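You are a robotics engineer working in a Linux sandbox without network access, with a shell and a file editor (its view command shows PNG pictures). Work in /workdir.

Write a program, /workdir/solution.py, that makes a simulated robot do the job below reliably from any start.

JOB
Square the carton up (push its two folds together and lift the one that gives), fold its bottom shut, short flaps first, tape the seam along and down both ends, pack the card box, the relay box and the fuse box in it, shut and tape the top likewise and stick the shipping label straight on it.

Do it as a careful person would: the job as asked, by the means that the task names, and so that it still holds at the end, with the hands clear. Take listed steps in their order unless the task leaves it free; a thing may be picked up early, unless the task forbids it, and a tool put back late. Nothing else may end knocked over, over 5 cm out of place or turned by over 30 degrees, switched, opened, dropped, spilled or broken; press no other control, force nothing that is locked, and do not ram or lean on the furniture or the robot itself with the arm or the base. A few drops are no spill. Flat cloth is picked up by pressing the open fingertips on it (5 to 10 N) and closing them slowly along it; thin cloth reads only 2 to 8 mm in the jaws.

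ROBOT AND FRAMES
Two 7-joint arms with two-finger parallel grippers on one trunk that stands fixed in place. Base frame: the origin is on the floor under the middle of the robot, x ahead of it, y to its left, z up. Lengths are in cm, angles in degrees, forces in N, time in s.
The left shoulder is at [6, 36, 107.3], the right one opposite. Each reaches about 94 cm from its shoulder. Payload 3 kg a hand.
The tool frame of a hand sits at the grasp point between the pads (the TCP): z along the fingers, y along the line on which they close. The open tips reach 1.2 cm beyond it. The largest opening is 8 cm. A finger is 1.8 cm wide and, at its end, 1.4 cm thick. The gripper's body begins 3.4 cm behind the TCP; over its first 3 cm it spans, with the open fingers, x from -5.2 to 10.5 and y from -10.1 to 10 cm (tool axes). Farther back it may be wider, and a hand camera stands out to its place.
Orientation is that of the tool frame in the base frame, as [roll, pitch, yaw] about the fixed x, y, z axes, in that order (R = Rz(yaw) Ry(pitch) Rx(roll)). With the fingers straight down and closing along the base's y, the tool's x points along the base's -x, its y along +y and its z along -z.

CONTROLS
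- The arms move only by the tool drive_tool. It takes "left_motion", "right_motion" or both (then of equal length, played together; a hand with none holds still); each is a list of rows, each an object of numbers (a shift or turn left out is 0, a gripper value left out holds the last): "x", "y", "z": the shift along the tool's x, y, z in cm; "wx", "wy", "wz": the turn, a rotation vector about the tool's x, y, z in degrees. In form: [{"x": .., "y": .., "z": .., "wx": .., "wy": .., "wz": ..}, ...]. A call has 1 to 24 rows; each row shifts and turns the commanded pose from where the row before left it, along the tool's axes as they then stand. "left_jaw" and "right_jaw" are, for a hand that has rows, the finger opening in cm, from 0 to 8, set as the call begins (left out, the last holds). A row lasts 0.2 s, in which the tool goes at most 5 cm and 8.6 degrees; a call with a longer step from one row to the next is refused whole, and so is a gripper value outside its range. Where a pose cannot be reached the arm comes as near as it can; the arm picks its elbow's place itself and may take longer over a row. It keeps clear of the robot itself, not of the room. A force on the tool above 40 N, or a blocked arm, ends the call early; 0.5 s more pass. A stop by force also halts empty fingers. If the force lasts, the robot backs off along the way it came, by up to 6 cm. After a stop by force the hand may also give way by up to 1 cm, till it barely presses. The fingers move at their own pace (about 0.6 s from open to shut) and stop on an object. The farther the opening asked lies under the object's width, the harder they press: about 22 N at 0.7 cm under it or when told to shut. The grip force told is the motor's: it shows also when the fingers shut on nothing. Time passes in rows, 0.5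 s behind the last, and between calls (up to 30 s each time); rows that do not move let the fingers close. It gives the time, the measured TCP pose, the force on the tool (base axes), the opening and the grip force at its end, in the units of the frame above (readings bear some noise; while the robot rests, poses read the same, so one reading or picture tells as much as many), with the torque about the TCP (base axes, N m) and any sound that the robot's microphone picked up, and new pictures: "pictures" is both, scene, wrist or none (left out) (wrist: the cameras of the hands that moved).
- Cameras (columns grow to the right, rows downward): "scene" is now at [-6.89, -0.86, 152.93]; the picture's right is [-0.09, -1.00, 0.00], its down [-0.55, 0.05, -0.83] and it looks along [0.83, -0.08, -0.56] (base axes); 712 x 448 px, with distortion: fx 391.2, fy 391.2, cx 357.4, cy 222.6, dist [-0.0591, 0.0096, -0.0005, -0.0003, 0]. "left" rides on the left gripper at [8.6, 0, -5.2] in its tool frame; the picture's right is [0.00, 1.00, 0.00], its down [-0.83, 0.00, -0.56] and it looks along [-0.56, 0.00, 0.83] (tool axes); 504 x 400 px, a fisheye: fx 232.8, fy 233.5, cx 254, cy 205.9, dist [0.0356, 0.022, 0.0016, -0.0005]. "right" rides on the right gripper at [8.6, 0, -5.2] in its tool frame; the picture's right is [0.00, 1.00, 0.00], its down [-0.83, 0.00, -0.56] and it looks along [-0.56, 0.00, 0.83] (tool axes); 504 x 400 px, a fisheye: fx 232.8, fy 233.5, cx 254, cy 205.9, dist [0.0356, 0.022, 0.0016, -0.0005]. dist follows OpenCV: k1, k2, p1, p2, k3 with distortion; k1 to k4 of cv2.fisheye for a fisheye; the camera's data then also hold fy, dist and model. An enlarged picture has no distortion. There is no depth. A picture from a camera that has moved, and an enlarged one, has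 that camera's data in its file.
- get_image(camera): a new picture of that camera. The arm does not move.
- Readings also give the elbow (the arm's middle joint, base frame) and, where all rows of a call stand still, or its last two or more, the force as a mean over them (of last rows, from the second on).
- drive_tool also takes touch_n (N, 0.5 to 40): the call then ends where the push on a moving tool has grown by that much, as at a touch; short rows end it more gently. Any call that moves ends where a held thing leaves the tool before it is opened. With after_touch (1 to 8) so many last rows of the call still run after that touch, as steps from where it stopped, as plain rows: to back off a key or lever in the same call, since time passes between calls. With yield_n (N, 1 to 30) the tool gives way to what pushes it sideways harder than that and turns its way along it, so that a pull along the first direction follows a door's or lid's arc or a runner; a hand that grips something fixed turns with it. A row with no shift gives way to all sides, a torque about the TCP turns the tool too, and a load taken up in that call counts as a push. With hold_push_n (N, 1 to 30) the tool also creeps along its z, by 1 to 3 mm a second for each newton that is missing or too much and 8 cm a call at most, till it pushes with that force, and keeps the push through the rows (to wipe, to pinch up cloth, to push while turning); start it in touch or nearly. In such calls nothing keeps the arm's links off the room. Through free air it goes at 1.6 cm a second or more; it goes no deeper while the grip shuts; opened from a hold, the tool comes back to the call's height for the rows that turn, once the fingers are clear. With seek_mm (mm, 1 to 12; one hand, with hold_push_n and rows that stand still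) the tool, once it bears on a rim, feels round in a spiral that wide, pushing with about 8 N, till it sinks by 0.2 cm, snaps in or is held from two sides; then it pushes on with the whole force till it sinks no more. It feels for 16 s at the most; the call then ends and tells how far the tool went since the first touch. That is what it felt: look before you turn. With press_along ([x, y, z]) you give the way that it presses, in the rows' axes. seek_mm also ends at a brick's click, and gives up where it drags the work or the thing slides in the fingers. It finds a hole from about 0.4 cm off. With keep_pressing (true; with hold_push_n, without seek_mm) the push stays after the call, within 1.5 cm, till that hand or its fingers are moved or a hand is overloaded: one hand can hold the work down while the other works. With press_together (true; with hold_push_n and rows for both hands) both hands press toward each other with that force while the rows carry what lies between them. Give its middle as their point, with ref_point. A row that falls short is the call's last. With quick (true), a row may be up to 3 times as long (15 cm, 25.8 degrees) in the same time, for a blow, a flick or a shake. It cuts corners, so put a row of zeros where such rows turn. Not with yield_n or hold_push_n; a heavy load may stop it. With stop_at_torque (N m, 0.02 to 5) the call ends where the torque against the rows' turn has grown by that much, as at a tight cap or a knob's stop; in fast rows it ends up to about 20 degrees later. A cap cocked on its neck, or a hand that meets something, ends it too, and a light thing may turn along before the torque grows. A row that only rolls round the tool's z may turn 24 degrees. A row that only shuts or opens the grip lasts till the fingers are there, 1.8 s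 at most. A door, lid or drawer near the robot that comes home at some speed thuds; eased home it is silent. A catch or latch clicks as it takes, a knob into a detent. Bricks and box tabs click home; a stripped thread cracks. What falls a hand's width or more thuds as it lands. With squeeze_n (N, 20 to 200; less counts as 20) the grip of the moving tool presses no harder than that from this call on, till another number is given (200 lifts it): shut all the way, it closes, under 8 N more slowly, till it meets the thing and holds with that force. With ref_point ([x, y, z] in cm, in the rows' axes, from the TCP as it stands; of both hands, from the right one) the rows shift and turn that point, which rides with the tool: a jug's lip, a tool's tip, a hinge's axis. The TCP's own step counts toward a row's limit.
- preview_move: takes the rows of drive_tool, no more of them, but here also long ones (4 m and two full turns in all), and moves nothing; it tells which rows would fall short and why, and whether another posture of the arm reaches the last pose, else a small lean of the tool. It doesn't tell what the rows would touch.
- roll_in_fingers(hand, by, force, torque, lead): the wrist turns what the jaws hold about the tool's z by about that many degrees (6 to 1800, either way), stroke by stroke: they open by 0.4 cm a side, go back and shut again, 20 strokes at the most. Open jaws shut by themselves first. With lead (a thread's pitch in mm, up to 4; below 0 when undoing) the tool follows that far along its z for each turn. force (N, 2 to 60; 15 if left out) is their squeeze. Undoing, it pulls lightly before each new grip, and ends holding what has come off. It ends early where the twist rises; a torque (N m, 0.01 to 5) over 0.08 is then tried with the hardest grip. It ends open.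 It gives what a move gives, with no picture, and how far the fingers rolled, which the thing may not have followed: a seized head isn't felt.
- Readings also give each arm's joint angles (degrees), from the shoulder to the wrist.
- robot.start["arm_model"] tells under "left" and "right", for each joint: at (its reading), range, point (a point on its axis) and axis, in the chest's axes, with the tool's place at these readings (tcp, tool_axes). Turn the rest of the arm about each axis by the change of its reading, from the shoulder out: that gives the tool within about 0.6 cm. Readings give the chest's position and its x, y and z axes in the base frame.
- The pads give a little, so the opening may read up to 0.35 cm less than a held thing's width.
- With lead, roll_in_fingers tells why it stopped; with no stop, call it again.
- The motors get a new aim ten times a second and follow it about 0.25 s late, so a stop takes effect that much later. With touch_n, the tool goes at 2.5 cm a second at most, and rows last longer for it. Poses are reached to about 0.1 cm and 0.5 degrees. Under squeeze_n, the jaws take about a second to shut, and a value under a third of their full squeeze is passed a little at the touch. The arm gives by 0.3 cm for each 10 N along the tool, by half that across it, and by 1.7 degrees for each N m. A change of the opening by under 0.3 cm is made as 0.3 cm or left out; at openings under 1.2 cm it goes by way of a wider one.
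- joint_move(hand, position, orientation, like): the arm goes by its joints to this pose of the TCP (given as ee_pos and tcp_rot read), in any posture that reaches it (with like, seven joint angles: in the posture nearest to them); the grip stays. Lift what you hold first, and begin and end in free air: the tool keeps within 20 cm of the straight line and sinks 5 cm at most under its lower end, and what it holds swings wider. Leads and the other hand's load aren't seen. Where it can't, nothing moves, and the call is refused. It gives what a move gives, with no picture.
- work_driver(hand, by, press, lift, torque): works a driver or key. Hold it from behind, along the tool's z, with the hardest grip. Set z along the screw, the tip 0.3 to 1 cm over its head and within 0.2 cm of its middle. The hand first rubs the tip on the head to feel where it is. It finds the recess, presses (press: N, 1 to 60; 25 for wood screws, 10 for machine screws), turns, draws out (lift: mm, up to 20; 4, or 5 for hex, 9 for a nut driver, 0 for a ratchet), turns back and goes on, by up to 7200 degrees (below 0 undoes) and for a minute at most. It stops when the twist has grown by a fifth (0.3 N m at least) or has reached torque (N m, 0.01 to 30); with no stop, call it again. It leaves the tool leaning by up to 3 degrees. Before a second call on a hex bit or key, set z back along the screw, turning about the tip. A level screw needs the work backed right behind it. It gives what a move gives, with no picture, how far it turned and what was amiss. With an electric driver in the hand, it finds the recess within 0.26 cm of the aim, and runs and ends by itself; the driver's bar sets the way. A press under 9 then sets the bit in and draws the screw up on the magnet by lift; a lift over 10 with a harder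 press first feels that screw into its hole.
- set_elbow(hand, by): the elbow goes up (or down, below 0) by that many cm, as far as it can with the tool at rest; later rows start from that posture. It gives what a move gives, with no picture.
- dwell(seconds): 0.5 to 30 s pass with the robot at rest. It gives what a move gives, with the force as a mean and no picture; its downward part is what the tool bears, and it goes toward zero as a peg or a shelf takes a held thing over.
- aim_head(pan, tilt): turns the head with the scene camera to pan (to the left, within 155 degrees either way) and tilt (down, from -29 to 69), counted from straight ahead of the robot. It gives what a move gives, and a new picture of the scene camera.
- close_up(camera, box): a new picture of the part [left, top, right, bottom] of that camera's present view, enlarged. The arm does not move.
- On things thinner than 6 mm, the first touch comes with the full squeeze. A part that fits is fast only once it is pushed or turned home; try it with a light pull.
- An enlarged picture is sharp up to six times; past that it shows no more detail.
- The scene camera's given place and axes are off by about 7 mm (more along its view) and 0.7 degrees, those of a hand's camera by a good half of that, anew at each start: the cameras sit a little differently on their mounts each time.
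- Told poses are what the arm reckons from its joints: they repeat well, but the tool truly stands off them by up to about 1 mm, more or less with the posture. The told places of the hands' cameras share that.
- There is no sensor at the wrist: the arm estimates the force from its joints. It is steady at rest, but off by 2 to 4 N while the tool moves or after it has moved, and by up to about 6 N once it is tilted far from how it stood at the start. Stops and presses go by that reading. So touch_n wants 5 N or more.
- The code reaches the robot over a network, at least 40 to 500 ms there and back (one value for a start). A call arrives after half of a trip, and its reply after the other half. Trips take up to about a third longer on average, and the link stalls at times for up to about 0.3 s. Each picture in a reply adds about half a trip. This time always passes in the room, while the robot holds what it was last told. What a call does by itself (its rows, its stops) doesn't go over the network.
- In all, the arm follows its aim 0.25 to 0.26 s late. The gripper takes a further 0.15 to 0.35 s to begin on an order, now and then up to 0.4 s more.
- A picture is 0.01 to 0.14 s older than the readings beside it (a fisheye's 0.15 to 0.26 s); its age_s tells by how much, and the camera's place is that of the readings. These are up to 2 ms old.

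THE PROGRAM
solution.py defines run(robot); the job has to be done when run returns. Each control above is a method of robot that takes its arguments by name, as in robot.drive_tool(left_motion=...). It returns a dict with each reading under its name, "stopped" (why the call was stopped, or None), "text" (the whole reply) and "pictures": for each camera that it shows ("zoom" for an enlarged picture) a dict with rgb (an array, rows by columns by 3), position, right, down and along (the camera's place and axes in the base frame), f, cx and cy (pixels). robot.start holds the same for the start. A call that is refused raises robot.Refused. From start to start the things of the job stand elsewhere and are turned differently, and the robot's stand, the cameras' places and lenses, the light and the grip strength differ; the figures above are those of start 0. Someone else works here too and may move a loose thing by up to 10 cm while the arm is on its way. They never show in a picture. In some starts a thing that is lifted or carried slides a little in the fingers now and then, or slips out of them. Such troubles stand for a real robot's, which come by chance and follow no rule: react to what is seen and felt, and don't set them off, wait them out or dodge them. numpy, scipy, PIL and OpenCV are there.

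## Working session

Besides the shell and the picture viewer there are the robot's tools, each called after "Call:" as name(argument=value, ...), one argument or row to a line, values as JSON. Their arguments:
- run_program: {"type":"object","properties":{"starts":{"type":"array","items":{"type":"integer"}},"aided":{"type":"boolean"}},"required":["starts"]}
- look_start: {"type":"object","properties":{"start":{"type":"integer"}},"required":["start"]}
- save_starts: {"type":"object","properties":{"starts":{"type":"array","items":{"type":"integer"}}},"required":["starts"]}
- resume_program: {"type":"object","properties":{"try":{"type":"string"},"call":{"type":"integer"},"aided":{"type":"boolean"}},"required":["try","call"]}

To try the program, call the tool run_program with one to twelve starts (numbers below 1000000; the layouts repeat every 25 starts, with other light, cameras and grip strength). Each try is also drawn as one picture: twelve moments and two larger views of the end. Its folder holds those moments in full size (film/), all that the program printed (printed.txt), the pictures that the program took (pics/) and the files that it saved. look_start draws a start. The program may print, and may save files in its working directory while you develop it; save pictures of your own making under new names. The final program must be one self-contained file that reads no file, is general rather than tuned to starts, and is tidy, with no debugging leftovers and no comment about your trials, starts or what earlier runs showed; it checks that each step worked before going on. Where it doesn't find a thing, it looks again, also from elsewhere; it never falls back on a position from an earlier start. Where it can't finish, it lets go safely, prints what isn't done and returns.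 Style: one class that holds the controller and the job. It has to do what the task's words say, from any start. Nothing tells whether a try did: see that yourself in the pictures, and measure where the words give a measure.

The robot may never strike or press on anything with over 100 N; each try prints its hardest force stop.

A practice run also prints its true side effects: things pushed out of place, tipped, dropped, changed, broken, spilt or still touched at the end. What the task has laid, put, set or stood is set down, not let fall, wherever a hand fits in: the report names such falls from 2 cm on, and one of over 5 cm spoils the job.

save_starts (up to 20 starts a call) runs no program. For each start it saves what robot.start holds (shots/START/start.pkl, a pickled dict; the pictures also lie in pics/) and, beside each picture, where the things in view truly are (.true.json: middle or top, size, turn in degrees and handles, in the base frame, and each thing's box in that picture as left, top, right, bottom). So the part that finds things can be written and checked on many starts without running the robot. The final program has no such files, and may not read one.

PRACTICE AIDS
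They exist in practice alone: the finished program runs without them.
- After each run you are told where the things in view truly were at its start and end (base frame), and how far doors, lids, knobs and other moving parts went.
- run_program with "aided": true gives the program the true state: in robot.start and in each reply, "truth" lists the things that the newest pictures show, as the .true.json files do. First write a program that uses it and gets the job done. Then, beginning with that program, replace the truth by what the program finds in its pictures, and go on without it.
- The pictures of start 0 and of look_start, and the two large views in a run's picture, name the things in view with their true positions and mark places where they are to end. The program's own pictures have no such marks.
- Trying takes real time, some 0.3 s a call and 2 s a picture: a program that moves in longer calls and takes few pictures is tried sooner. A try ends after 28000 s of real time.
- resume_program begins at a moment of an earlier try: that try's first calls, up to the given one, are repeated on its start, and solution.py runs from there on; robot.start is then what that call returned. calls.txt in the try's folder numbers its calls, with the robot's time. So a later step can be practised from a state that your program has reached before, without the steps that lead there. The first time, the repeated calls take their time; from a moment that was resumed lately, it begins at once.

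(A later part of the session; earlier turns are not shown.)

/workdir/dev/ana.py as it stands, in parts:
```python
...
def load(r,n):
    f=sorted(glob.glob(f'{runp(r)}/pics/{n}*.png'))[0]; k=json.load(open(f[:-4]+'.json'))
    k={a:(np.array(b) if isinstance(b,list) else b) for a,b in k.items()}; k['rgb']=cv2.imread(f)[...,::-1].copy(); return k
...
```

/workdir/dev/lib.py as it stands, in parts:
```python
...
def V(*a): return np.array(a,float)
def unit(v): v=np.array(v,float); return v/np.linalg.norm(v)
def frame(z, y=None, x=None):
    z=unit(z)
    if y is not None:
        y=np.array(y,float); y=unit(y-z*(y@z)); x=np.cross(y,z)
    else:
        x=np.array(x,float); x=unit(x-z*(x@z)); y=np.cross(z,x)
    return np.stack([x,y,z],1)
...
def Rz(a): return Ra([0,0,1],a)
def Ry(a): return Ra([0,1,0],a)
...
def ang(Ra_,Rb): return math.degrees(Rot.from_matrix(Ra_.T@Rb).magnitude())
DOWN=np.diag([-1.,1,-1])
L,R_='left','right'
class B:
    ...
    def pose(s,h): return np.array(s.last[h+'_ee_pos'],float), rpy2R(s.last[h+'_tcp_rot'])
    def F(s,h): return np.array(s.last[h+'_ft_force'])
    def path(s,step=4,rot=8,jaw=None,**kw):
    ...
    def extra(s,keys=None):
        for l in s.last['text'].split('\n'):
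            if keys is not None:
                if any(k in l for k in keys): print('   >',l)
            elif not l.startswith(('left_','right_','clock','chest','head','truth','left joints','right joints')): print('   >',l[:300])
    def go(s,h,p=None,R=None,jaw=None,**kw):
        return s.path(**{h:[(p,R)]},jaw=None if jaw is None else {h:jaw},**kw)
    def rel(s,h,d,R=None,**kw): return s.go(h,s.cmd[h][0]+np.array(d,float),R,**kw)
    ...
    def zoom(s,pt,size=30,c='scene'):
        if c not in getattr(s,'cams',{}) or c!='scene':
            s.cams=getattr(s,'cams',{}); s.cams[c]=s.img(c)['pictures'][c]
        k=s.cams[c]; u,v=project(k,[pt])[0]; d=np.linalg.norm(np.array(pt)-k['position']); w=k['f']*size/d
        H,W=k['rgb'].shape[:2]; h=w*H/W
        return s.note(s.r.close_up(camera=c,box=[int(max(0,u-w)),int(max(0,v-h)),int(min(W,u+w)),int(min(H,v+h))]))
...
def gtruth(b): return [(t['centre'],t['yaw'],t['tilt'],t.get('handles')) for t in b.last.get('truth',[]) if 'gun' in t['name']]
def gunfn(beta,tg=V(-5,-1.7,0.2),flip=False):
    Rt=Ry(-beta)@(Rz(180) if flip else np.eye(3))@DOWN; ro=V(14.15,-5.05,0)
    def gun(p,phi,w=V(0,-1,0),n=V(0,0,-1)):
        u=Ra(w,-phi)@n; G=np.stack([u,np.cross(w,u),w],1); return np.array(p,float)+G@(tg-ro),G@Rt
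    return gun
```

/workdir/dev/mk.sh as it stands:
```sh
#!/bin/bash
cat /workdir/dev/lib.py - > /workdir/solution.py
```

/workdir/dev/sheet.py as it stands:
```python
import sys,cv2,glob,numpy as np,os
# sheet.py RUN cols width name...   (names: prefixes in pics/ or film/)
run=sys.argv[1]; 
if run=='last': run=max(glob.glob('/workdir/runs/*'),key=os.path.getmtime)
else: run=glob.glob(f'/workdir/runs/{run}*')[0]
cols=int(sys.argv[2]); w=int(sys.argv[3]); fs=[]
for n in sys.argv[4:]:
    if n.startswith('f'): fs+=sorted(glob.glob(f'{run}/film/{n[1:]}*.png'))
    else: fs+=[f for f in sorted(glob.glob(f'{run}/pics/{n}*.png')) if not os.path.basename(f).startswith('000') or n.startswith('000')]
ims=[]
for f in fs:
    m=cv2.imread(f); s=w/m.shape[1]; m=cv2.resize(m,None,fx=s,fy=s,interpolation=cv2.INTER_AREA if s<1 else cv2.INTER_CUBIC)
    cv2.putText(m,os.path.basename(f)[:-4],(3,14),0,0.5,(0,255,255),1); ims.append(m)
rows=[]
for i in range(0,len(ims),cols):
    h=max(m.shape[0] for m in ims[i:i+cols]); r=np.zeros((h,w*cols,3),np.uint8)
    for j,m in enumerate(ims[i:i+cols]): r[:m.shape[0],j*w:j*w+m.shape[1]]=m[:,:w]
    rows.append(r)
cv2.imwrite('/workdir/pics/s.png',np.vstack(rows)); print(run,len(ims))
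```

View /workdir/pics/s.png

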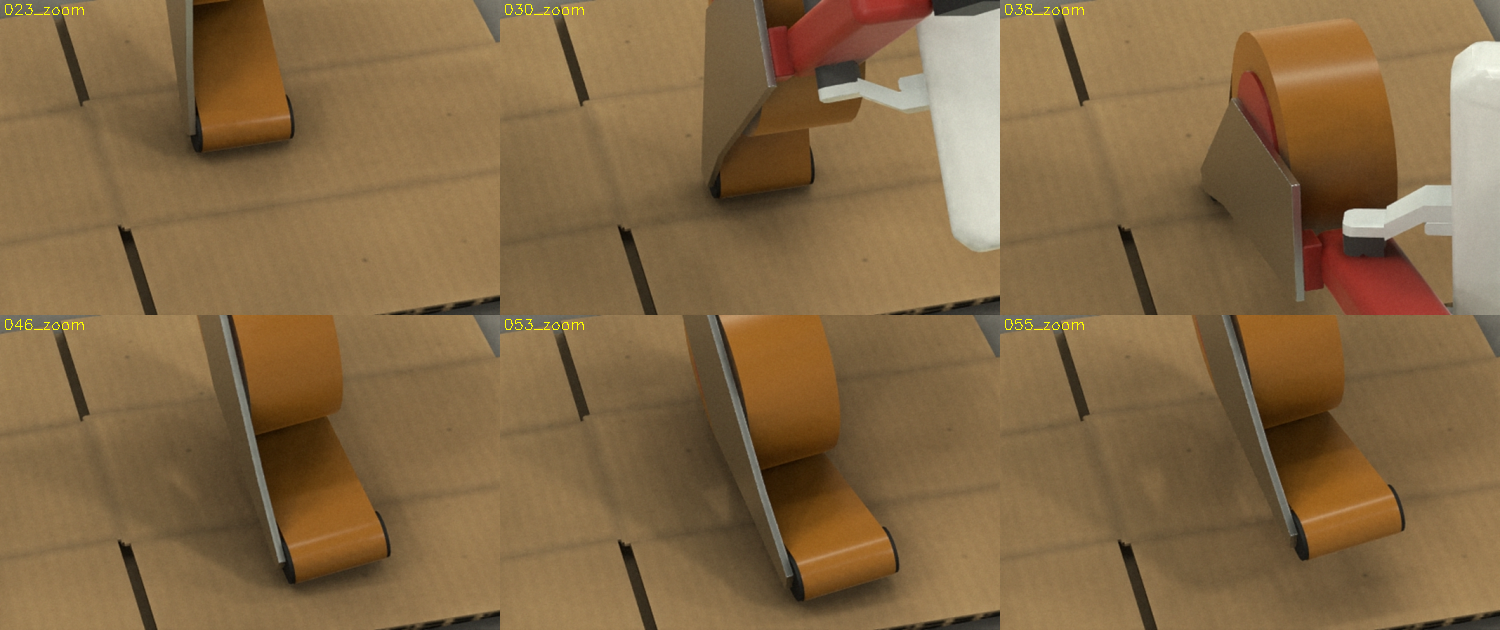

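```bash
cd /workdir
dev/mk.sh <<'E'
def run(robot):
    b=B(robot); b.v=False; gun=gunfn(22)
    b.path(left=[([66,-6,85],None),([60,25,100],None)])
    def trial(phi,x0,x1,y,z=75.9):
        b.go(R_,*gun([x0,y,79],phi),step=2); b.go(R_,*gun([x0,y,z],phi),step=.5); f=b.F(R_); b.rel(R_,[0,0,0])
        b.go(R_,*gun([x1,y,z],phi),step=.7); print(phi,x0,x1,f,b.F(R_),b.pose(R_)[0]-b.cmd[R_][0]); b.zoom([70,y,78],13)
        b.go(R_,*gun([x1,y,79],phi),step=1); print('  up',b.F(R_),gtruth(b)); b.extra(); b.zoom([70,y,78],13)
    trial(-20,75,66,-10)
E
```

```text
(no output)
```

Call:
resume_program(
  try="013_start10",
  call=11,
  aided=true,
)

```text
start 10: the program ran to its end; ended at 39 s after 9 calls; force stops 0; side effects: sp gun is still touched; picture: runs/016_start10/film.png
truly, at the start (base frame, cm): carton middle [73.8, -13.5, 74.2], turned -90.0 degrees; card box middle [68.3, 5.0, 75.8], turned 4.0 degrees; carton inside top [69.3, -13.5, 82.8], turned -90.0 degrees; relay box middle [65.6, 23.7, 75.4], turned 89.0 degrees; fuse box middle [79.4, 20.5, 75.6], turned 2.0 degrees; shipping label middle [86.8, 11.0, 81.5], turned -90.0 degrees; carton back bottom flap middle [64.4, -30.5, 75.2], turned to 0.0 degrees (shut 90.0, open 0.0); carton right bottom flap middle [64.8, -34.0, 74.5], turned to -0.0 degrees (shut 90.0, open 0.0); carton back wall middle [73.8, -30.5, 75.2], turned to 178.0 degrees (shut 90.0, open 0.0); carton front bottom flap middle [64.4, -13.5, 74.2], turned to 0.0 degrees (shut 90.0, open 0.0); carton left bottom flap middle [64.8, -10.0, 74.9], turned to 0.0 degrees (shut 90.0, open 0.0); carton left wall middle [73.8, -10.0, 74.9], turned to 2.0 degrees (shut 90.0, open 0.0); carton back top flap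 middle [83.2, -30.5, 75.2], turned to 0.0 degrees (shut 90.0, open 0.0); carton front top flap middle [83.2, -13.5, 74.2], turned to 0.0 degrees (shut 90.0, open 0.0); carton left top flap middle [82.8, -10.0, 74.9], turned to 0.0 degrees (shut 90.0, open 0.0); red tape gun middle [75.7, -55.6, 76.9], turned 10.0 degrees
truly, at the end (base frame, cm): carton middle [73.8, -13.5, 74.2], turned -90.0 degrees; card box middle [68.3, 5.0, 75.8], turned 4.0 degrees; carton inside top [69.3, -13.5, 82.8], turned -90.0 degrees; relay box middle [65.6, 23.7, 75.4], turned 89.0 degrees; fuse box middle [79.4, 20.5, 75.6], turned 2.0 degrees; shipping label middle [86.8, 11.0, 81.5], turned -90.0 degrees; red tape gun middle [66.0, -9.8, 94.0], turned -1.0 degrees; carton left bottom flap middle [64.8, -10.0, 74.8], turned to 0.3 degrees (shut 90.0, open 0.0); carton front bottom flap middle [64.4, -13.5, 74.2], turned to 0.0 degrees (shut 90.0, open 0.0); carton left wall middle [73.8, -10.0, 74.9], turned to 2.0 degrees (shut 90.0, open 0.0); carton back bottom flap middle [64.4, -30.5, 75.2], turned to 0.0 degrees (shut 90.0, open 0.0); carton left top flap middle [82.8, -10.0, 74.9], turned to 0.0 degrees (shut 90.0, open 0.0); carton front top flap middle [83.2, -13.5, 74.2], turned to 0.0 degrees (shut 90.0, open 0.0); carton back wall middle [73.8, -30.5, 75.2], turned to 178.0 degrees (shut 90.0, open 0.0); carton right bottom flap middle [64.8, -34.0, 74.5], turned to -0.0 degrees (shut 90.0, open 0.0); carton back top flap middle [83.2, -30.5, 75.2], turned to 0.0 degrees (shut 90.0, open 0.0)
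truly, parts that move: carton back bottom flap turns from 90 (shut) to 0 (open) degrees: 0 at the start, 0 to 0 on the way, 0 at the end; carton right bottom flap turns from 90 (shut) to 0 (open) degrees: -0 at the start, -0 to -0 on the way, -0 at the end; carton back wall turns from 90 (shut) to 0 (open) degrees: 178 at the start, 178 to 178 on the way, 178 at the end; carton front bottom flap turns from 90 (shut) to 0 (open) degrees: 0 at the start, 0 to 0 on the way, 0 at the end; carton left bottom flap turns from 90 (shut) to 0 (open) degrees: 0 at the start, 0 to 0.3 on the way, 0.3 at the end; carton left wall turns from 90 (shut) to 0 (open) degrees: 2 at the start, 2 to 2 on the way, 2 at the end; carton back top flap turns from 90 (shut) to 0 (open) degrees: 0 at the start, 0 to 0 on the way, 0 at the end; carton front top flap turns from 90 (shut) to 0 (open) degrees: 0 at the start, 0 to 0 on the way, 0 at the end
-20 75 66 [1.1 1.1 2.7] [3.4 1.8 3.1] [0.1  0.03 0.16]
  up [ 1.7  1.7 -6.1] [([66.0, -9.8, 94.0], -1.0, 90, [[61.2, -9.8, 102.2]])]
```

```bash
cd /workdir; python3 dev/sheet.py last 3 500 '*zoom' '*left'
```

```text
/workdir/runs/016_start10 2
```

View /workdir/pics/s.png

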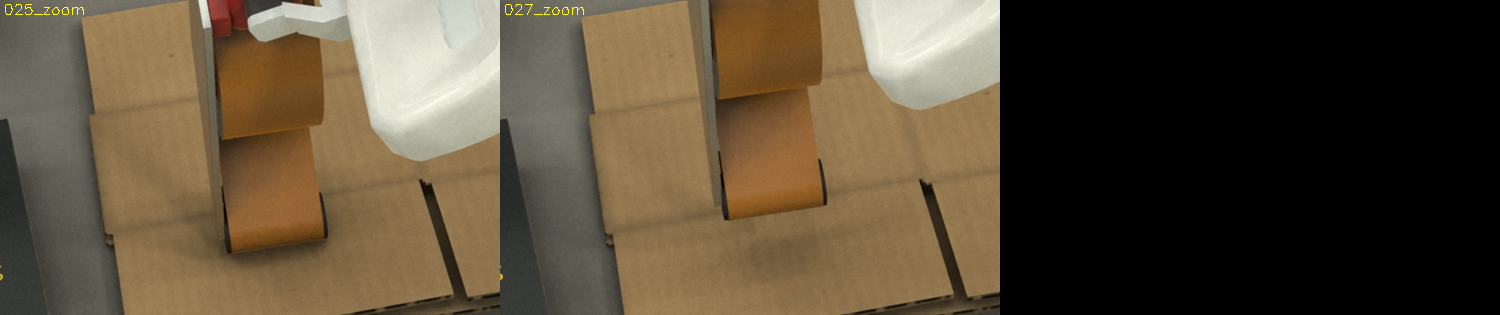

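```bash
cd /workdir; cat > dev/kin.py <<'E'
import sys; sys.path.insert(0,'/workdir/dev')
from lib import *
import pickle
AM=pickle.load(open('/workdir/shots/0/start.pkl','rb'))['arm_model']; CH=V(0,0,107.3)
def rv(a,t):
    K=np.array([[0,-a[2],a[1]],[a[2],0,-a[0]],[-a[1],a[0],0]]); return np.eye(3)+math.sin(t)*K+(1-math.cos(t))*K@K
def fk(h,q):
    m=AM[h]; R=np.eye(3); t=np.zeros(3); pts=[];ax=[]
    for i in range(7):
        a=unit(m['axis'][i]); p=np.array(m['point'][i]); pts.append(R@p+t+CH); ax.append(R@a)
        Q=rv(a,math.radians(q[i]-m['at'][i])); t=t+R@(p-Q@p); R=R@Q
    return R@np.array(m['tcp'])+t+CH, R@np.array(m['tool_axes']).T, np.array(pts), np.array(ax)
def ik(h,p,R,q0=None,it=150,null=.15):
    m=AM[h]; lo,hi=np.array(m['range']).T; q=np.array(m['at'] if q0 is None else q0,float); mid=(lo+hi)/2
    for k in range(it):
        pp,RR,pts,ax=fk(h,q); e=np.r_[p-pp,20*Rot.from_matrix(R@RR.T).as_rotvec()]
        J=np.vstack([np.cross(ax,pp-pts).T,20*ax.T]); Jp=J.T@np.linalg.inv(J@J.T+4*np.eye(6))
        s=(q-mid)/((hi-lo)/2); g=-s**7*(null if k<it-30 else 0)
        dq=np.degrees(Jp@e+(np.eye(7)-np.linalg.pinv(J)@J)@g); dq*=min(1,8/max(1e-9,abs(dq).max())); q=np.clip(q+dq,lo,hi)
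        if abs(dq).max()<.01 and np.linalg.norm(e)<.02: break
    pp,RR,pts,ax=fk(h,q); return q,np.linalg.norm(p-pp),ang(R,RR),pts
def show(h,ways,q=None,n=6,tag=''):
    q=np.array(AM[h]['at'] if q is None else q,float)
    for p,R in ways:
        p0,R0=fk(h,q)[:2]; r=Rot.from_matrix(R0.T@R).as_rotvec()
        for j in range(1,n+1): q,e,a,pts=ik(h,p0+(np.array(p)-p0)*j/n,R0@Rot.from_rotvec(r*j/n).as_matrix(),q,it=60 if j<n else 150)
        print(tag,h[0],np.round(p,0),'q',np.round(q).astype(int),'err %.1f %.0f'%(e,a),'elb',np.round(pts[3]).astype(int),'wr',np.round(pts[4]).astype(int))
    return q
E
python3 - <<'E'
import sys; sys.path.insert(0,'/workdir/dev')
from kin import *
HL=frame([0,-1,0],x=[0,0,1]); HR=frame([0,1,0],x=[0,0,1])
for yc in (-10,-20):
    show(L,[(V(66,yc+12,76),Rz(90)@DOWN),(V(66,yc+13,82),HL),(V(66,yc+13,92),Ry(90)@HL),(V(66,yc+13,88),Ry(180)@HL)])
    show(R_,[(V(66,yc-30,76),Rz(-90)@DOWN),(V(66,yc-13,82),HR),(V(66,yc-13,92),Ry(90)@HR),(V(66,yc-13,88),Ry(180)@HR)])
for yaw,cx,cy in ((0,66,-15),(-25,67,-12),(-45,67,-12)):
  for flip in (False,True):
    gun=gunfn(28 if flip else 22,flip=flip); Z=Rz(yaw); w=Z@V(0,-1,0); c=V(cx,cy,0)
    show(R_,[gun(c+Z@V(13.4,0,88),0,w),gun(c+Z@V(13.4,0,88),20,w),gun(c+Z@V(-13.4,0,88),-45,w),gun(c+Z@V(-13.4,0,79),-45,w),gun(c+Z@V(-13.4,0,79),-90,w)],tag='%d %d'%(yaw,flip))
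E
```

```text
 l [66.  2. 76.] q [ 71  69 -53  87  62  58  89] err 0.0 0 elb [ 23   9 114] wr [57  2 97]
 l [66.  3. 82.] q [ 13  55  -1  95 101  84  30] err 0.0 0 elb [ 36  29 119] wr [62 24 90]
 l [66.  3. 92.] q [ -6  44  22 102  90  72 119] err 0.0 5 elb [ 34  36 125] wr [61 24 99]
 l [66.  3. 88.] q [ -5  49  21 101  90  71 119] err 0.2 92 elb [ 35  36 122] wr [61 24 96]
 r [ 66. -40.  76.] q [ 22  43 -25 112  32  32  65] err 0.0 0 elb [ 32 -29 125] wr [ 58 -36  97]
 r [ 66. -23.  82.] q [-16  54   9  97  77  88  30] err 0.0 0 elb [ 36 -43 119] wr [ 62 -44  90]
 r [ 66. -23.  92.] q [  3  41 -13 105  89 101 119] err 0.0 5 elb [ 33 -36 126] wr [ 61 -44  99]
 r [ 66. -23.  88.] q [  3  46 -13 102  90 101 119] err 0.1 93 elb [ 34 -36 123] wr [ 61 -44  95]
 l [66. -8. 76.] q [ 70  77 -55  68  63  64 102] err 0.0 0 elb [ 23   8 110] wr [57 -6 97]
 l [66. -7. 82.] q [ 16  59   8  87 103  74  31] err 0.0 0 elb [ 36  26 116] wr [61 14 90]
 l [66. -7. 92.] q [ -3  51  33  95  90  59 119] err 0.0 6 elb [ 35  33 122] wr [61 14 99]
 l [66. -7. 88.] q [ -2  56  32  93  90  59 119] err 0.2 93 elb [ 36  33 119] wr [61 14 96]
 r [ 66. -50.  76.] q [  7  43 -20 109  25  32  60] err 0.0 0 elb [ 33 -35 125] wr [ 58 -46  97]
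 r [ 66. -33.  82.] q [-28  57  12  92  67  92  33] err 0.0 0 elb [ 34 -49 118] wr [ 61 -54  89]
 r [ 66. -33.  92.] q [  4  47 -27  99  89 114 119] err 0.0 6 elb [ 34 -38 123] wr [ 61 -54  99]
 r [ 66. -33.  88.] q [  3  52 -26  97  90 114 119] err 0.1 93 elb [ 36 -38 121] wr [ 61 -54  95]
0 0 r [ 83. -15. 107.] q [ 2 49  1 59 69 81 73] err 0.0 0 elb [ 35 -35 122] wr [ 74 -33 117]
0 0 r [ 89. -15. 105.] q [-10  82  68  21   3  81 112] err 2.8 7 elb [ 39 -34 108] wr [ 78 -35 111]
0 0 r [ 41. -15. 104.] q [-46  38  58  97 164 -33 119] err 28.7 145 elb [ 27 -47 130] wr [ 64 -38 120]
0 0 r [ 41. -15.  95.] q [-64  72  60 120 164 -33 119] err 18.5 107 elb [ 26 -61 113] wr [ 53 -42  91]
0 0 r [ 33. -15.  82.] q [-96  99  40 138 164 -20 119] err 8.2 29 elb [  8 -67  96] wr [ 31 -43  76]
0 1 r [ 83. -15. 107.] q [   0   49    6   59   59   78 -103] err 0.0 0 elb [ 35 -35 122] wr [ 74 -33 119]
0 1 r [ 89. -15. 105.] q [-14  78  65  32   1  78 -68] err 3.2 8 elb [ 38 -37 111] wr [ 78 -34 113]
0 1 r [ 41. -15. 104.] q [-96  65  92 173 -32  -9 -99] err 0.0 0 elb [ 11 -65 121] wr [ 28 -33 105]
0 1 r [ 41. -15.  95.] q [-79  61  64 168 -55 -22 -94] err 0.0 0 elb [ 19 -63 119] wr [ 28 -33  96]
0 1 r [ 33. -15.  82.] q [ -83   99   21  155  -94  -29 -152] err 0.2 0 elb [ 13 -65  95] wr [ 17 -30  78]
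-25 0 r [ 82. -19. 107.] q [ 1 32  4 88 81 54 69] err 0.0 0 elb [ 30 -35 130] wr [ 67 -32 118]
-25 0 r [ 88. -22. 105.] q [ 4 51 -9 61 82 71 95] err 0.0 0 elb [ 36 -35 121] wr [ 74 -37 114]
-25 0 r [ 45.  -2. 104.] q [-12 -21  54 150 159  37 -16] err 0.0 0 elb [  1 -28 139] wr [ 29 -12 117]
-25 0 r [45. -2. 95.] q [-53  -9  94 152 164  49 -32] err 0.5 3 elb [  9 -27 138] wr [ 31 -14 109]
-25 0 r [37.  2. 82.] q [-121  -30  164  156  164   94  -87] err 2.6 18 elb [ 20 -18 131] wr [ 27 -18  92]
-25 1 r [ 82. -19. 107.] q [   0   32    5   87   72   51 -105] err 0.0 0 elb [ 30 -35 130] wr [ 67 -31 119]
-25 1 r [ 88. -22. 105.] q [ -3  52   3  57  66  69 -79] err 0.0 0 elb [ 36 -37 120] wr [ 75 -37 116]
-25 1 r [ 45.  -2. 104.] q [ -33  -63   82  152  152   45 -148] err 0.0 0 elb [-13 -14 123] wr [ 25  -9 112]
-25 1 r [45. -2. 95.] q [ -41  -61   96  152  164   50 -160] err 0.8 5 elb [-10 -11 122] wr [ 26  -9 105]
-25 1 r [37.  2. 82.] q [  15  -99  144  141  164    8 -109] err 23.1 31 elb [-24 -39  96] wr [ -1 -15  75]
-45 0 r [ 79. -24. 107.] q [ -1  21   7 104  98  35  61] err 0.0 0 elb [ 25 -35 134] wr [ 61 -31 119]
-45 0 r [ 83. -28. 105.] q [-9 32  9 92 87 47 85] err 0.0 0 elb [ 29 -38 130] wr [ 66 -38 116]
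-45 0 r [ 49.   5. 104.] q [ 42   1   3 136 164  34 -66] err 3.0 44 elb [ 12 -30 139] wr [ 35  -7 117]
-45 0 r [49.  5. 95.] q [ 66  12 -20 138 164  44 -55] err 5.4 39 elb [ 14 -24 137] wr [ 34  -6 108]
-45 0 r [44. 11. 82.] q [ -18   92   60  132  159   95 -159] err 0.0 0 elb [ 38 -39 102] wr [28 -5 85]
-45 1 r [ 79. -24. 107.] q [   2   20    4  103   88   32 -110] err 0.0 0 elb [ 25 -35 134] wr [ 61 -30 120]
-45 1 r [ 83. -28. 105.] q [ -6  32   5  90  79  48 -88] err 0.0 0 elb [ 30 -38 130] wr [ 67 -38 117]
-45 1 r [ 49.   5. 104.] q [ 134   79  -86  129  144   20 -114] err 0.0 0 elb [-10  -8 113] wr [ 27   4 107]
-45 1 r [49.  5. 95.] q [ 133   89  -78  127  158   21 -115] err 0.0 0 elb [-10  -7 106] wr [27  4 98]
-45 1 r [44. 11. 82.] q [124  99 -52 111  90 -33 -68] err 0.2 1 elb [-6 -7 97] wr [25  2 74]
```

```bash
cd /workdir; cat dev/lib.py; cat dev/mk.sh; ls runs
```

```text
import numpy as np, cv2, math
from scipy.spatial.transform import Rotation as Rot, Slerp
np.set_printoptions(precision=2,suppress=True,linewidth=200)
def rpy2R(r): return Rot.from_euler('xyz', r, degrees=True).as_matrix()
def R2rpy(R): return Rot.from_matrix(R).as_euler('xyz', degrees=True)
def V(*a): return np.array(a,float)
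def unit(v): v=np.array(v,float); return v/np.linalg.norm(v)
def frame(z, y=None, x=None):
    z=unit(z)
    if y is not None:
        y=np.array(y,float); y=unit(y-z*(y@z)); x=np.cross(y,z)
    else:
        x=np.array(x,float); x=unit(x-z*(x@z)); y=np.cross(z,x)
    return np.stack([x,y,z],1)
def Ra(ax,a): return Rot.from_rotvec(unit(ax)*math.radians(a)).as_matrix()
def Rz(a): return Ra([0,0,1],a)
def Ry(a): return Ra([0,1,0],a)
def Rx(a): return Ra([1,0,0],a)
def ang(Ra_,Rb): return math.degrees(Rot.from_matrix(Ra_.T@Rb).magnitude())
DOWN=np.diag([-1.,1,-1])
L,R_='left','right'
class B:
    def __init__(s,robot):
        s.r=robot; s.last=robot.start; s.T={}; s.note(robot.start)
        s.cmd={h:s.pose(h) for h in('left','right')}; s.v=True
    def note(s,r):
        if 'left_ee_pos' in r: s.last=r
        for t in r.get('truth') or []: s.T[t['name']]=t
        return r
    def pose(s,h): return np.array(s.last[h+'_ee_pos'],float), rpy2R(s.last[h+'_tcp_rot'])
    def F(s,h): return np.array(s.last[h+'_ft_force'])
    def path(s,step=4,rot=8,jaw=None,**kw):
        ways={h:kw.pop(h) for h in (L,R_) if h in kw}
        ways={h:[(s.cmd[h][0] if w[0] is None else np.array(w[0],float),w[1]) for w in ws] for h,ws in ways.items()}
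        n=max(len(w) for w in ways.values()); P={h:[s.cmd[h]] for h in ways}
        for i in range(n):
            tg={}
            for h,w in ways.items():
                p,R=w[min(i,len(w)-1)]; tg[h]=(p,P[h][-1][1] if R is None else R)
            k=max(max(1,math.ceil(max(np.linalg.norm(tg[h][0]-P[h][-1][0])/step,ang(tg[h][1],P[h][-1][1])/rot)-1e-6)) for h in ways)
            for h in ways:
                p0,R0=P[h][-1]; rv=Rot.from_matrix(R0.T@tg[h][1]).as_rotvec()
                for j in range(1,k+1): P[h].append((p0+(tg[h][0]-p0)*j/k,R0@Rot.from_rotvec(rv*j/k).as_matrix()))
        N=len(next(iter(P.values())))-1; pic=kw.pop('pictures',None)
        for i in range(0,N,24):
            a={}
            for h in ways:
                rows=[]
                for j in range(i,min(N,i+24)):
                    (p0,R0),(p1,R1)=P[h][j],P[h][j+1]; l=R0.T@(p1-p0); w=np.degrees(Rot.from_matrix(R0.T@R1).as_rotvec())
                    rows.append(dict(zip(('x','y','z','wx','wy','wz'),map(float,[*l,*w]))))
                a[h+'_motion']=rows
                if jaw and h in jaw: a[h+'_jaw']=jaw[h]
            if pic and i+24>=N: a['pictures']=pic
            s.note(s.r.drive_tool(**a,**kw))
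            if s.last['stopped']:
                print('STOP',s.last['stopped'])
                for h in ways: s.cmd[h]=s.pose(h)
                break
            for h in ways: s.cmd[h]=P[h][min(N,i+24)]
        for h in ways:
            e=s.pose(h)[0]-P[h][-1][0]; ea=ang(s.pose(h)[1],P[h][-1][1])
            if s.v: print('#%d'%s.r._n,h[0],'at',s.pose(h)[0],'err',e,'%.1f'%ea,'F',s.F(h),'M',s.last[h+'_moment'],'w',s.last[h+'_grip_width'],s.last[h+'_finger_force'])
            if (np.linalg.norm(e)>1.5 or ea>5 or 'hold_push_n' in kw) : s.cmd[h]=s.pose(h); s.extra()
        if s.v: s.extra(('sound','heard','microphone'))
        return s.last
    def extra(s,keys=None):
        for l in s.last['text'].split('\n'):
            if keys is not None:
                if any(k in l for k in keys): print('   >',l)
            elif not l.startswith(('left_','right_','clock','chest','head','truth','left joints','right joints')): print('   >',l[:300])
    def go(s,h,p=None,R=None,jaw=None,**kw):
        return s.path(**{h:[(p,R)]},jaw=None if jaw is None else {h:jaw},**kw)
    def rel(s,h,d,R=None,**kw): return s.go(h,s.cmd[h][0]+np.array(d,float),R,**kw)
    def grip(s,h,w,**kw): return s.go(h,None,None,jaw=w,**kw)
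    def jm(s,h,p,R,like=None):
        a=dict(hand=h,position=[float(x) for x in p],orientation=[float(x) for x in R2rpy(R)])
        if like is not None: a['like']=[float(x) for x in like]
        s.note(s.r.joint_move(**a)); s.cmd[h]=(np.array(p,float),R); print('jm',h,s.pose(h)[0],s.last[h+'_joint angles'])
    def img(s,c='scene'): return s.note(s.r.get_image(camera=c))
    def zoom(s,pt,size=30,c='scene'):
        if c not in getattr(s,'cams',{}) or c!='scene':
            s.cams=getattr(s,'cams',{}); s.cams[c]=s.img(c)['pictures'][c]
        k=s.cams[c]; u,v=project(k,[pt])[0]; d=np.linalg.norm(np.array(pt)-k['position']); w=k['f']*size/d
        H,W=k['rgb'].shape[:2]; h=w*H/W
        return s.note(s.r.close_up(camera=c,box=[int(max(0,u-w)),int(max(0,v-h)),int(min(W,u+w)),int(min(H,v+h))]))
    def head(s,pan,tilt):
        r=s.note(s.r.aim_head(pan=pan,tilt=tilt)); s.cams=getattr(s,'cams',{}); s.cams['scene']=r['pictures']['scene']
    def state(s):
        o=[]
        for n,t in s.T.items():
            if 'now' in t: o.append('%s %.1f'%(n.replace('carton ',''),t['now']))
        print('   ST',', '.join(sorted(o)),'|',{k:v for k,v in s.T.get('carton',{}).items() if k in('centre','yaw','tilt')})
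def project(k,P):
    P=np.array(P,float)-k['position']; x,y,z=P@k['right'],P@k['down'],P@k['along']
    d=k.get('dist'); fy=k.get('fy',k['f'])
    if k.get('model')=='fisheye':
        r=np.hypot(x,y); t=np.arctan2(r,z); td=t*(1+d[0]*t**2+d[1]*t**4+d[2]*t**6+d[3]*t**8); a,b=x/r*td,y/r*td
    else:
        a,b=x/z,y/z
        if d is not None:
            r2=a*a+b*b; g=1+d[0]*r2+d[1]*r2*r2; a,b=a*g+2*d[2]*a*b+d[3]*(r2+2*a*a),b*g+d[2]*(r2+2*b*b)+2*d[3]*a*b
    return np.stack([k['f']*a+k['cx'],fy*b+k['cy']],-1)
def lookat(cam,tg,xdir):
    """tool pose that puts the hand camera at cam, looking at tg; xdir: rough direction of tool x"""
    al=unit(np.array(tg,float)-cam); up=np.array(xdir,float); up=unit(up-al*(up@al))
    Cw=np.stack([np.cross(-up,al),-up,al],1); Ct=np.array([[0,1,0],[-.829,0,-.559],[-.559,0,.829]]).T
    R=Rot.from_matrix(Cw@Ct.T).as_matrix(); return np.array(cam,float)-R@V(8.6,0,-5.2),R
def walls(b):
    return ' '.join('%s=%.1f'%(t['name'].replace('carton ','').replace(' ','_'),t['now']) for t in b.last.get('truth',[]) if 'wall' in t['name'])
def flaps(b):
    sh=lambda n:''.join(w[0] for w in n.split()[1:3])
    return ' '.join('%s=%.0f'%(sh(t['name']),t['now']) for t in sorted(b.last.get('truth',[]),key=lambda t:t['name'].split()[-2:]+[t['name']]) if 'now' in t)+' '+str([(t['centre'],t['yaw'],t['tilt']) for t in b.last.get('truth',[]) if t['name']=='carton'])
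def edgepose(y,z,t,side,X):
    "pose whose leading tip edge is at (X,y,z); side=+1 left hand; t tilt, tips leading"
    R=Rx(-side*t)@Rz(-side*90)@DOWN
    return V(X,y,z)-R@V(-.9,0,1.2),R
def gtruth(b): return [(t['centre'],t['yaw'],t['tilt'],t.get('handles')) for t in b.last.get('truth',[]) if 'gun' in t['name']]
def gunfn(beta,tg=V(-5,-1.7,0.2),flip=False):
    Rt=Ry(-beta)@(Rz(180) if flip else np.eye(3))@DOWN; ro=V(14.15,-5.05,0)
    def gun(p,phi,w=V(0,-1,0),n=V(0,0,-1)):
        u=Ra(w,-phi)@n; G=np.stack([u,np.cross(w,u),w],1); return np.array(p,float)+G@(tg-ro),G@Rt
    return gun
#!/bin/bash
cat /workdir/dev/lib.py - > /workdir/solution.py
003_start3
004_start3
005_start10
006_start10
007_start10
008_start10
009_start10
010_start10
011_start10
012_start10
013_start10
014_start10
015_start10
016_start10
```

```bash
cd /workdir; cat dev/kin.py; cat dev/ana.py; cat dev/sheet.py; sed -n '/^def run/,$p' solution.py
```

```text
import sys; sys.path.insert(0,'/workdir/dev')
from lib import *
import pickle
AM=pickle.load(open('/workdir/shots/0/start.pkl','rb'))['arm_model']; CH=V(0,0,107.3)
def rv(a,t):
    K=np.array([[0,-a[2],a[1]],[a[2],0,-a[0]],[-a[1],a[0],0]]); return np.eye(3)+math.sin(t)*K+(1-math.cos(t))*K@K
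def fk(h,q):
    m=AM[h]; R=np.eye(3); t=np.zeros(3); pts=[];ax=[]
    for i in range(7):
        a=unit(m['axis'][i]); p=np.array(m['point'][i]); pts.append(R@p+t+CH); ax.append(R@a)
        Q=rv(a,math.radians(q[i]-m['at'][i])); t=t+R@(p-Q@p); R=R@Q
    return R@np.array(m['tcp'])+t+CH, R@np.array(m['tool_axes']).T, np.array(pts), np.array(ax)
def ik(h,p,R,q0=None,it=150,null=.15):
    m=AM[h]; lo,hi=np.array(m['range']).T; q=np.array(m['at'] if q0 is None else q0,float); mid=(lo+hi)/2
    for k in range(it):
        pp,RR,pts,ax=fk(h,q); e=np.r_[p-pp,20*Rot.from_matrix(R@RR.T).as_rotvec()]
        J=np.vstack([np.cross(ax,pp-pts).T,20*ax.T]); Jp=J.T@np.linalg.inv(J@J.T+4*np.eye(6))
        s=(q-mid)/((hi-lo)/2); g=-s**7*(null if k<it-30 else 0)
        dq=np.degrees(Jp@e+(np.eye(7)-np.linalg.pinv(J)@J)@g); dq*=min(1,8/max(1e-9,abs(dq).max())); q=np.clip(q+dq,lo,hi)
        if abs(dq).max()<.01 and np.linalg.norm(e)<.02: break
    pp,RR,pts,ax=fk(h,q); return q,np.linalg.norm(p-pp),ang(R,RR),pts
def show(h,ways,q=None,n=6,tag=''):
    q=np.array(AM[h]['at'] if q is None else q,float)
    for p,R in ways:
        p0,R0=fk(h,q)[:2]; r=Rot.from_matrix(R0.T@R).as_rotvec()
        for j in range(1,n+1): q,e,a,pts=ik(h,p0+(np.array(p)-p0)*j/n,R0@Rot.from_rotvec(r*j/n).as_matrix(),q,it=60 if j<n else 150)
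        print(tag,h[0],np.round(p,0),'q',np.round(q).astype(int),'err %.1f %.0f'%(e,a),'elb',np.round(pts[3]).astype(int),'wr',np.round(pts[4]).astype(int))
    return q
import sys; sys.path.insert(0,'/workdir/dev')
from lib import *
import json,glob,os
def runp(r):
    return max(glob.glob('/workdir/runs/*'),key=os.path.getmtime) if r=='last' else glob.glob(f'/workdir/runs/{r}*')[0]
def load(r,n):
    f=sorted(glob.glob(f'{runp(r)}/pics/{n}*.png'))[0]; k=json.load(open(f[:-4]+'.json'))
    k={a:(np.array(b) if isinstance(b,list) else b) for a,b in k.items()}; k['rgb']=cv2.imread(f)[...,::-1].copy(); return k
def ortho(k,o,ex,ey,xr,yr,res):
    xs=np.arange(xr[0],xr[1],res); ys=np.arange(yr[1],yr[0],-res); X,Y=np.meshgrid(xs,ys)
    P=np.array(o)+X[...,None]*ex+Y[...,None]*ey; uv=project(k,P.reshape(-1,3)).reshape(*X.shape,2).astype(np.float32)
    return cv2.remap(k['rgb'],uv[...,0],uv[...,1],cv2.INTER_CUBIC)
def grid(m,xr,yr,res,st=1):
    m=m.copy(); o=m.copy()
    for x in range(math.ceil(xr[0]),int(xr[1])+1):
        if x%st==0: c=int(round((x-xr[0])/res)); cv2.line(o,(c,0),(c,m.shape[0]),(0,255,255),1); cv2.putText(m,str(x),(c+1,10),0,.35,(255,255,0),1)
    for y in range(math.ceil(yr[0]),int(yr[1])+1):
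        if y%st==0: c=int(round((yr[1]-y)/res)); cv2.line(o,(0,c),(m.shape[1],c),(0,255,255),1); cv2.putText(m,str(y),(1,c-1),0,.35,(255,255,0),1)
    return cv2.addWeighted(m,.75,o,.25,0)
def save(m,n='s'): cv2.imwrite(f'/workdir/pics/{n}.png',np.ascontiguousarray(m[...,::-1]))
def ray(k,uv):
    uv=np.array(uv,float).reshape(-1,1,2); K=np.array([[k['f'],0,k['cx']],[0,k.get('fy',k['f']),k['cy']],[0,0,1]])
    if k.get('model')=='fisheye': n=cv2.fisheye.undistortPoints(uv,K,np.array(k['dist'],float))
    else: n=cv2.undistortPoints(uv,K,None if k.get('dist') is None else np.array(k['dist'],float))
    n=n.reshape(-1,2); return n[:,:1]*k['right']+n[:,1:]*k['down']+k['along']
def onz(k,uv,z):
    d=ray(k,uv); return k['position']+d*((z-k['position'][2])/d[:,2:])
import sys,cv2,glob,numpy as np,os
# sheet.py RUN cols width name...   (names: prefixes in pics/ or film/)
run=sys.argv[1]; 
if run=='last': run=max(glob.glob('/workdir/runs/*'),key=os.path.getmtime)
else: run=glob.glob(f'/workdir/runs/{run}*')[0]
cols=int(sys.argv[2]); w=int(sys.argv[3]); fs=[]
for n in sys.argv[4:]:
    if n.startswith('f'): fs+=sorted(glob.glob(f'{run}/film/{n[1:]}*.png'))
    else: fs+=[f for f in sorted(glob.glob(f'{run}/pics/{n}*.png')) if not os.path.basename(f).startswith('000') or n.startswith('000')]
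ims=[]
for f in fs:
    m=cv2.imread(f); s=w/m.shape[1]; m=cv2.resize(m,None,fx=s,fy=s,interpolation=cv2.INTER_AREA if s<1 else cv2.INTER_CUBIC)
    cv2.putText(m,os.path.basename(f)[:-4],(3,14),0,0.5,(0,255,255),1); ims.append(m)
rows=[]
for i in range(0,len(ims),cols):
    h=max(m.shape[0] for m in ims[i:i+cols]); r=np.zeros((h,w*cols,3),np.uint8)
    for j,m in enumerate(ims[i:i+cols]): r[:m.shape[0],j*w:j*w+m.shape[1]]=m[:,:w]
    rows.append(r)
cv2.imwrite('/workdir/pics/s.png',np.vstack(rows)); print(run,len(ims))
def run(robot):
    b=B(robot); b.v=False; gun=gunfn(22)
    b.path(left=[([66,-6,85],None),([60,25,100],None)])
    def trial(phi,x0,x1,y,z=75.9):
        b.go(R_,*gun([x0,y,79],phi),step=2); b.go(R_,*gun([x0,y,z],phi),step=.5); f=b.F(R_); b.rel(R_,[0,0,0])
        b.go(R_,*gun([x1,y,z],phi),step=.7); print(phi,x0,x1,f,b.F(R_),b.pose(R_)[0]-b.cmd[R_][0]); b.zoom([70,y,78],13)
        b.go(R_,*gun([x1,y,79],phi),step=1); print('  up',b.F(R_),gtruth(b)); b.extra(); b.zoom([70,y,78],13)
    trial(-20,75,66,-10)
```

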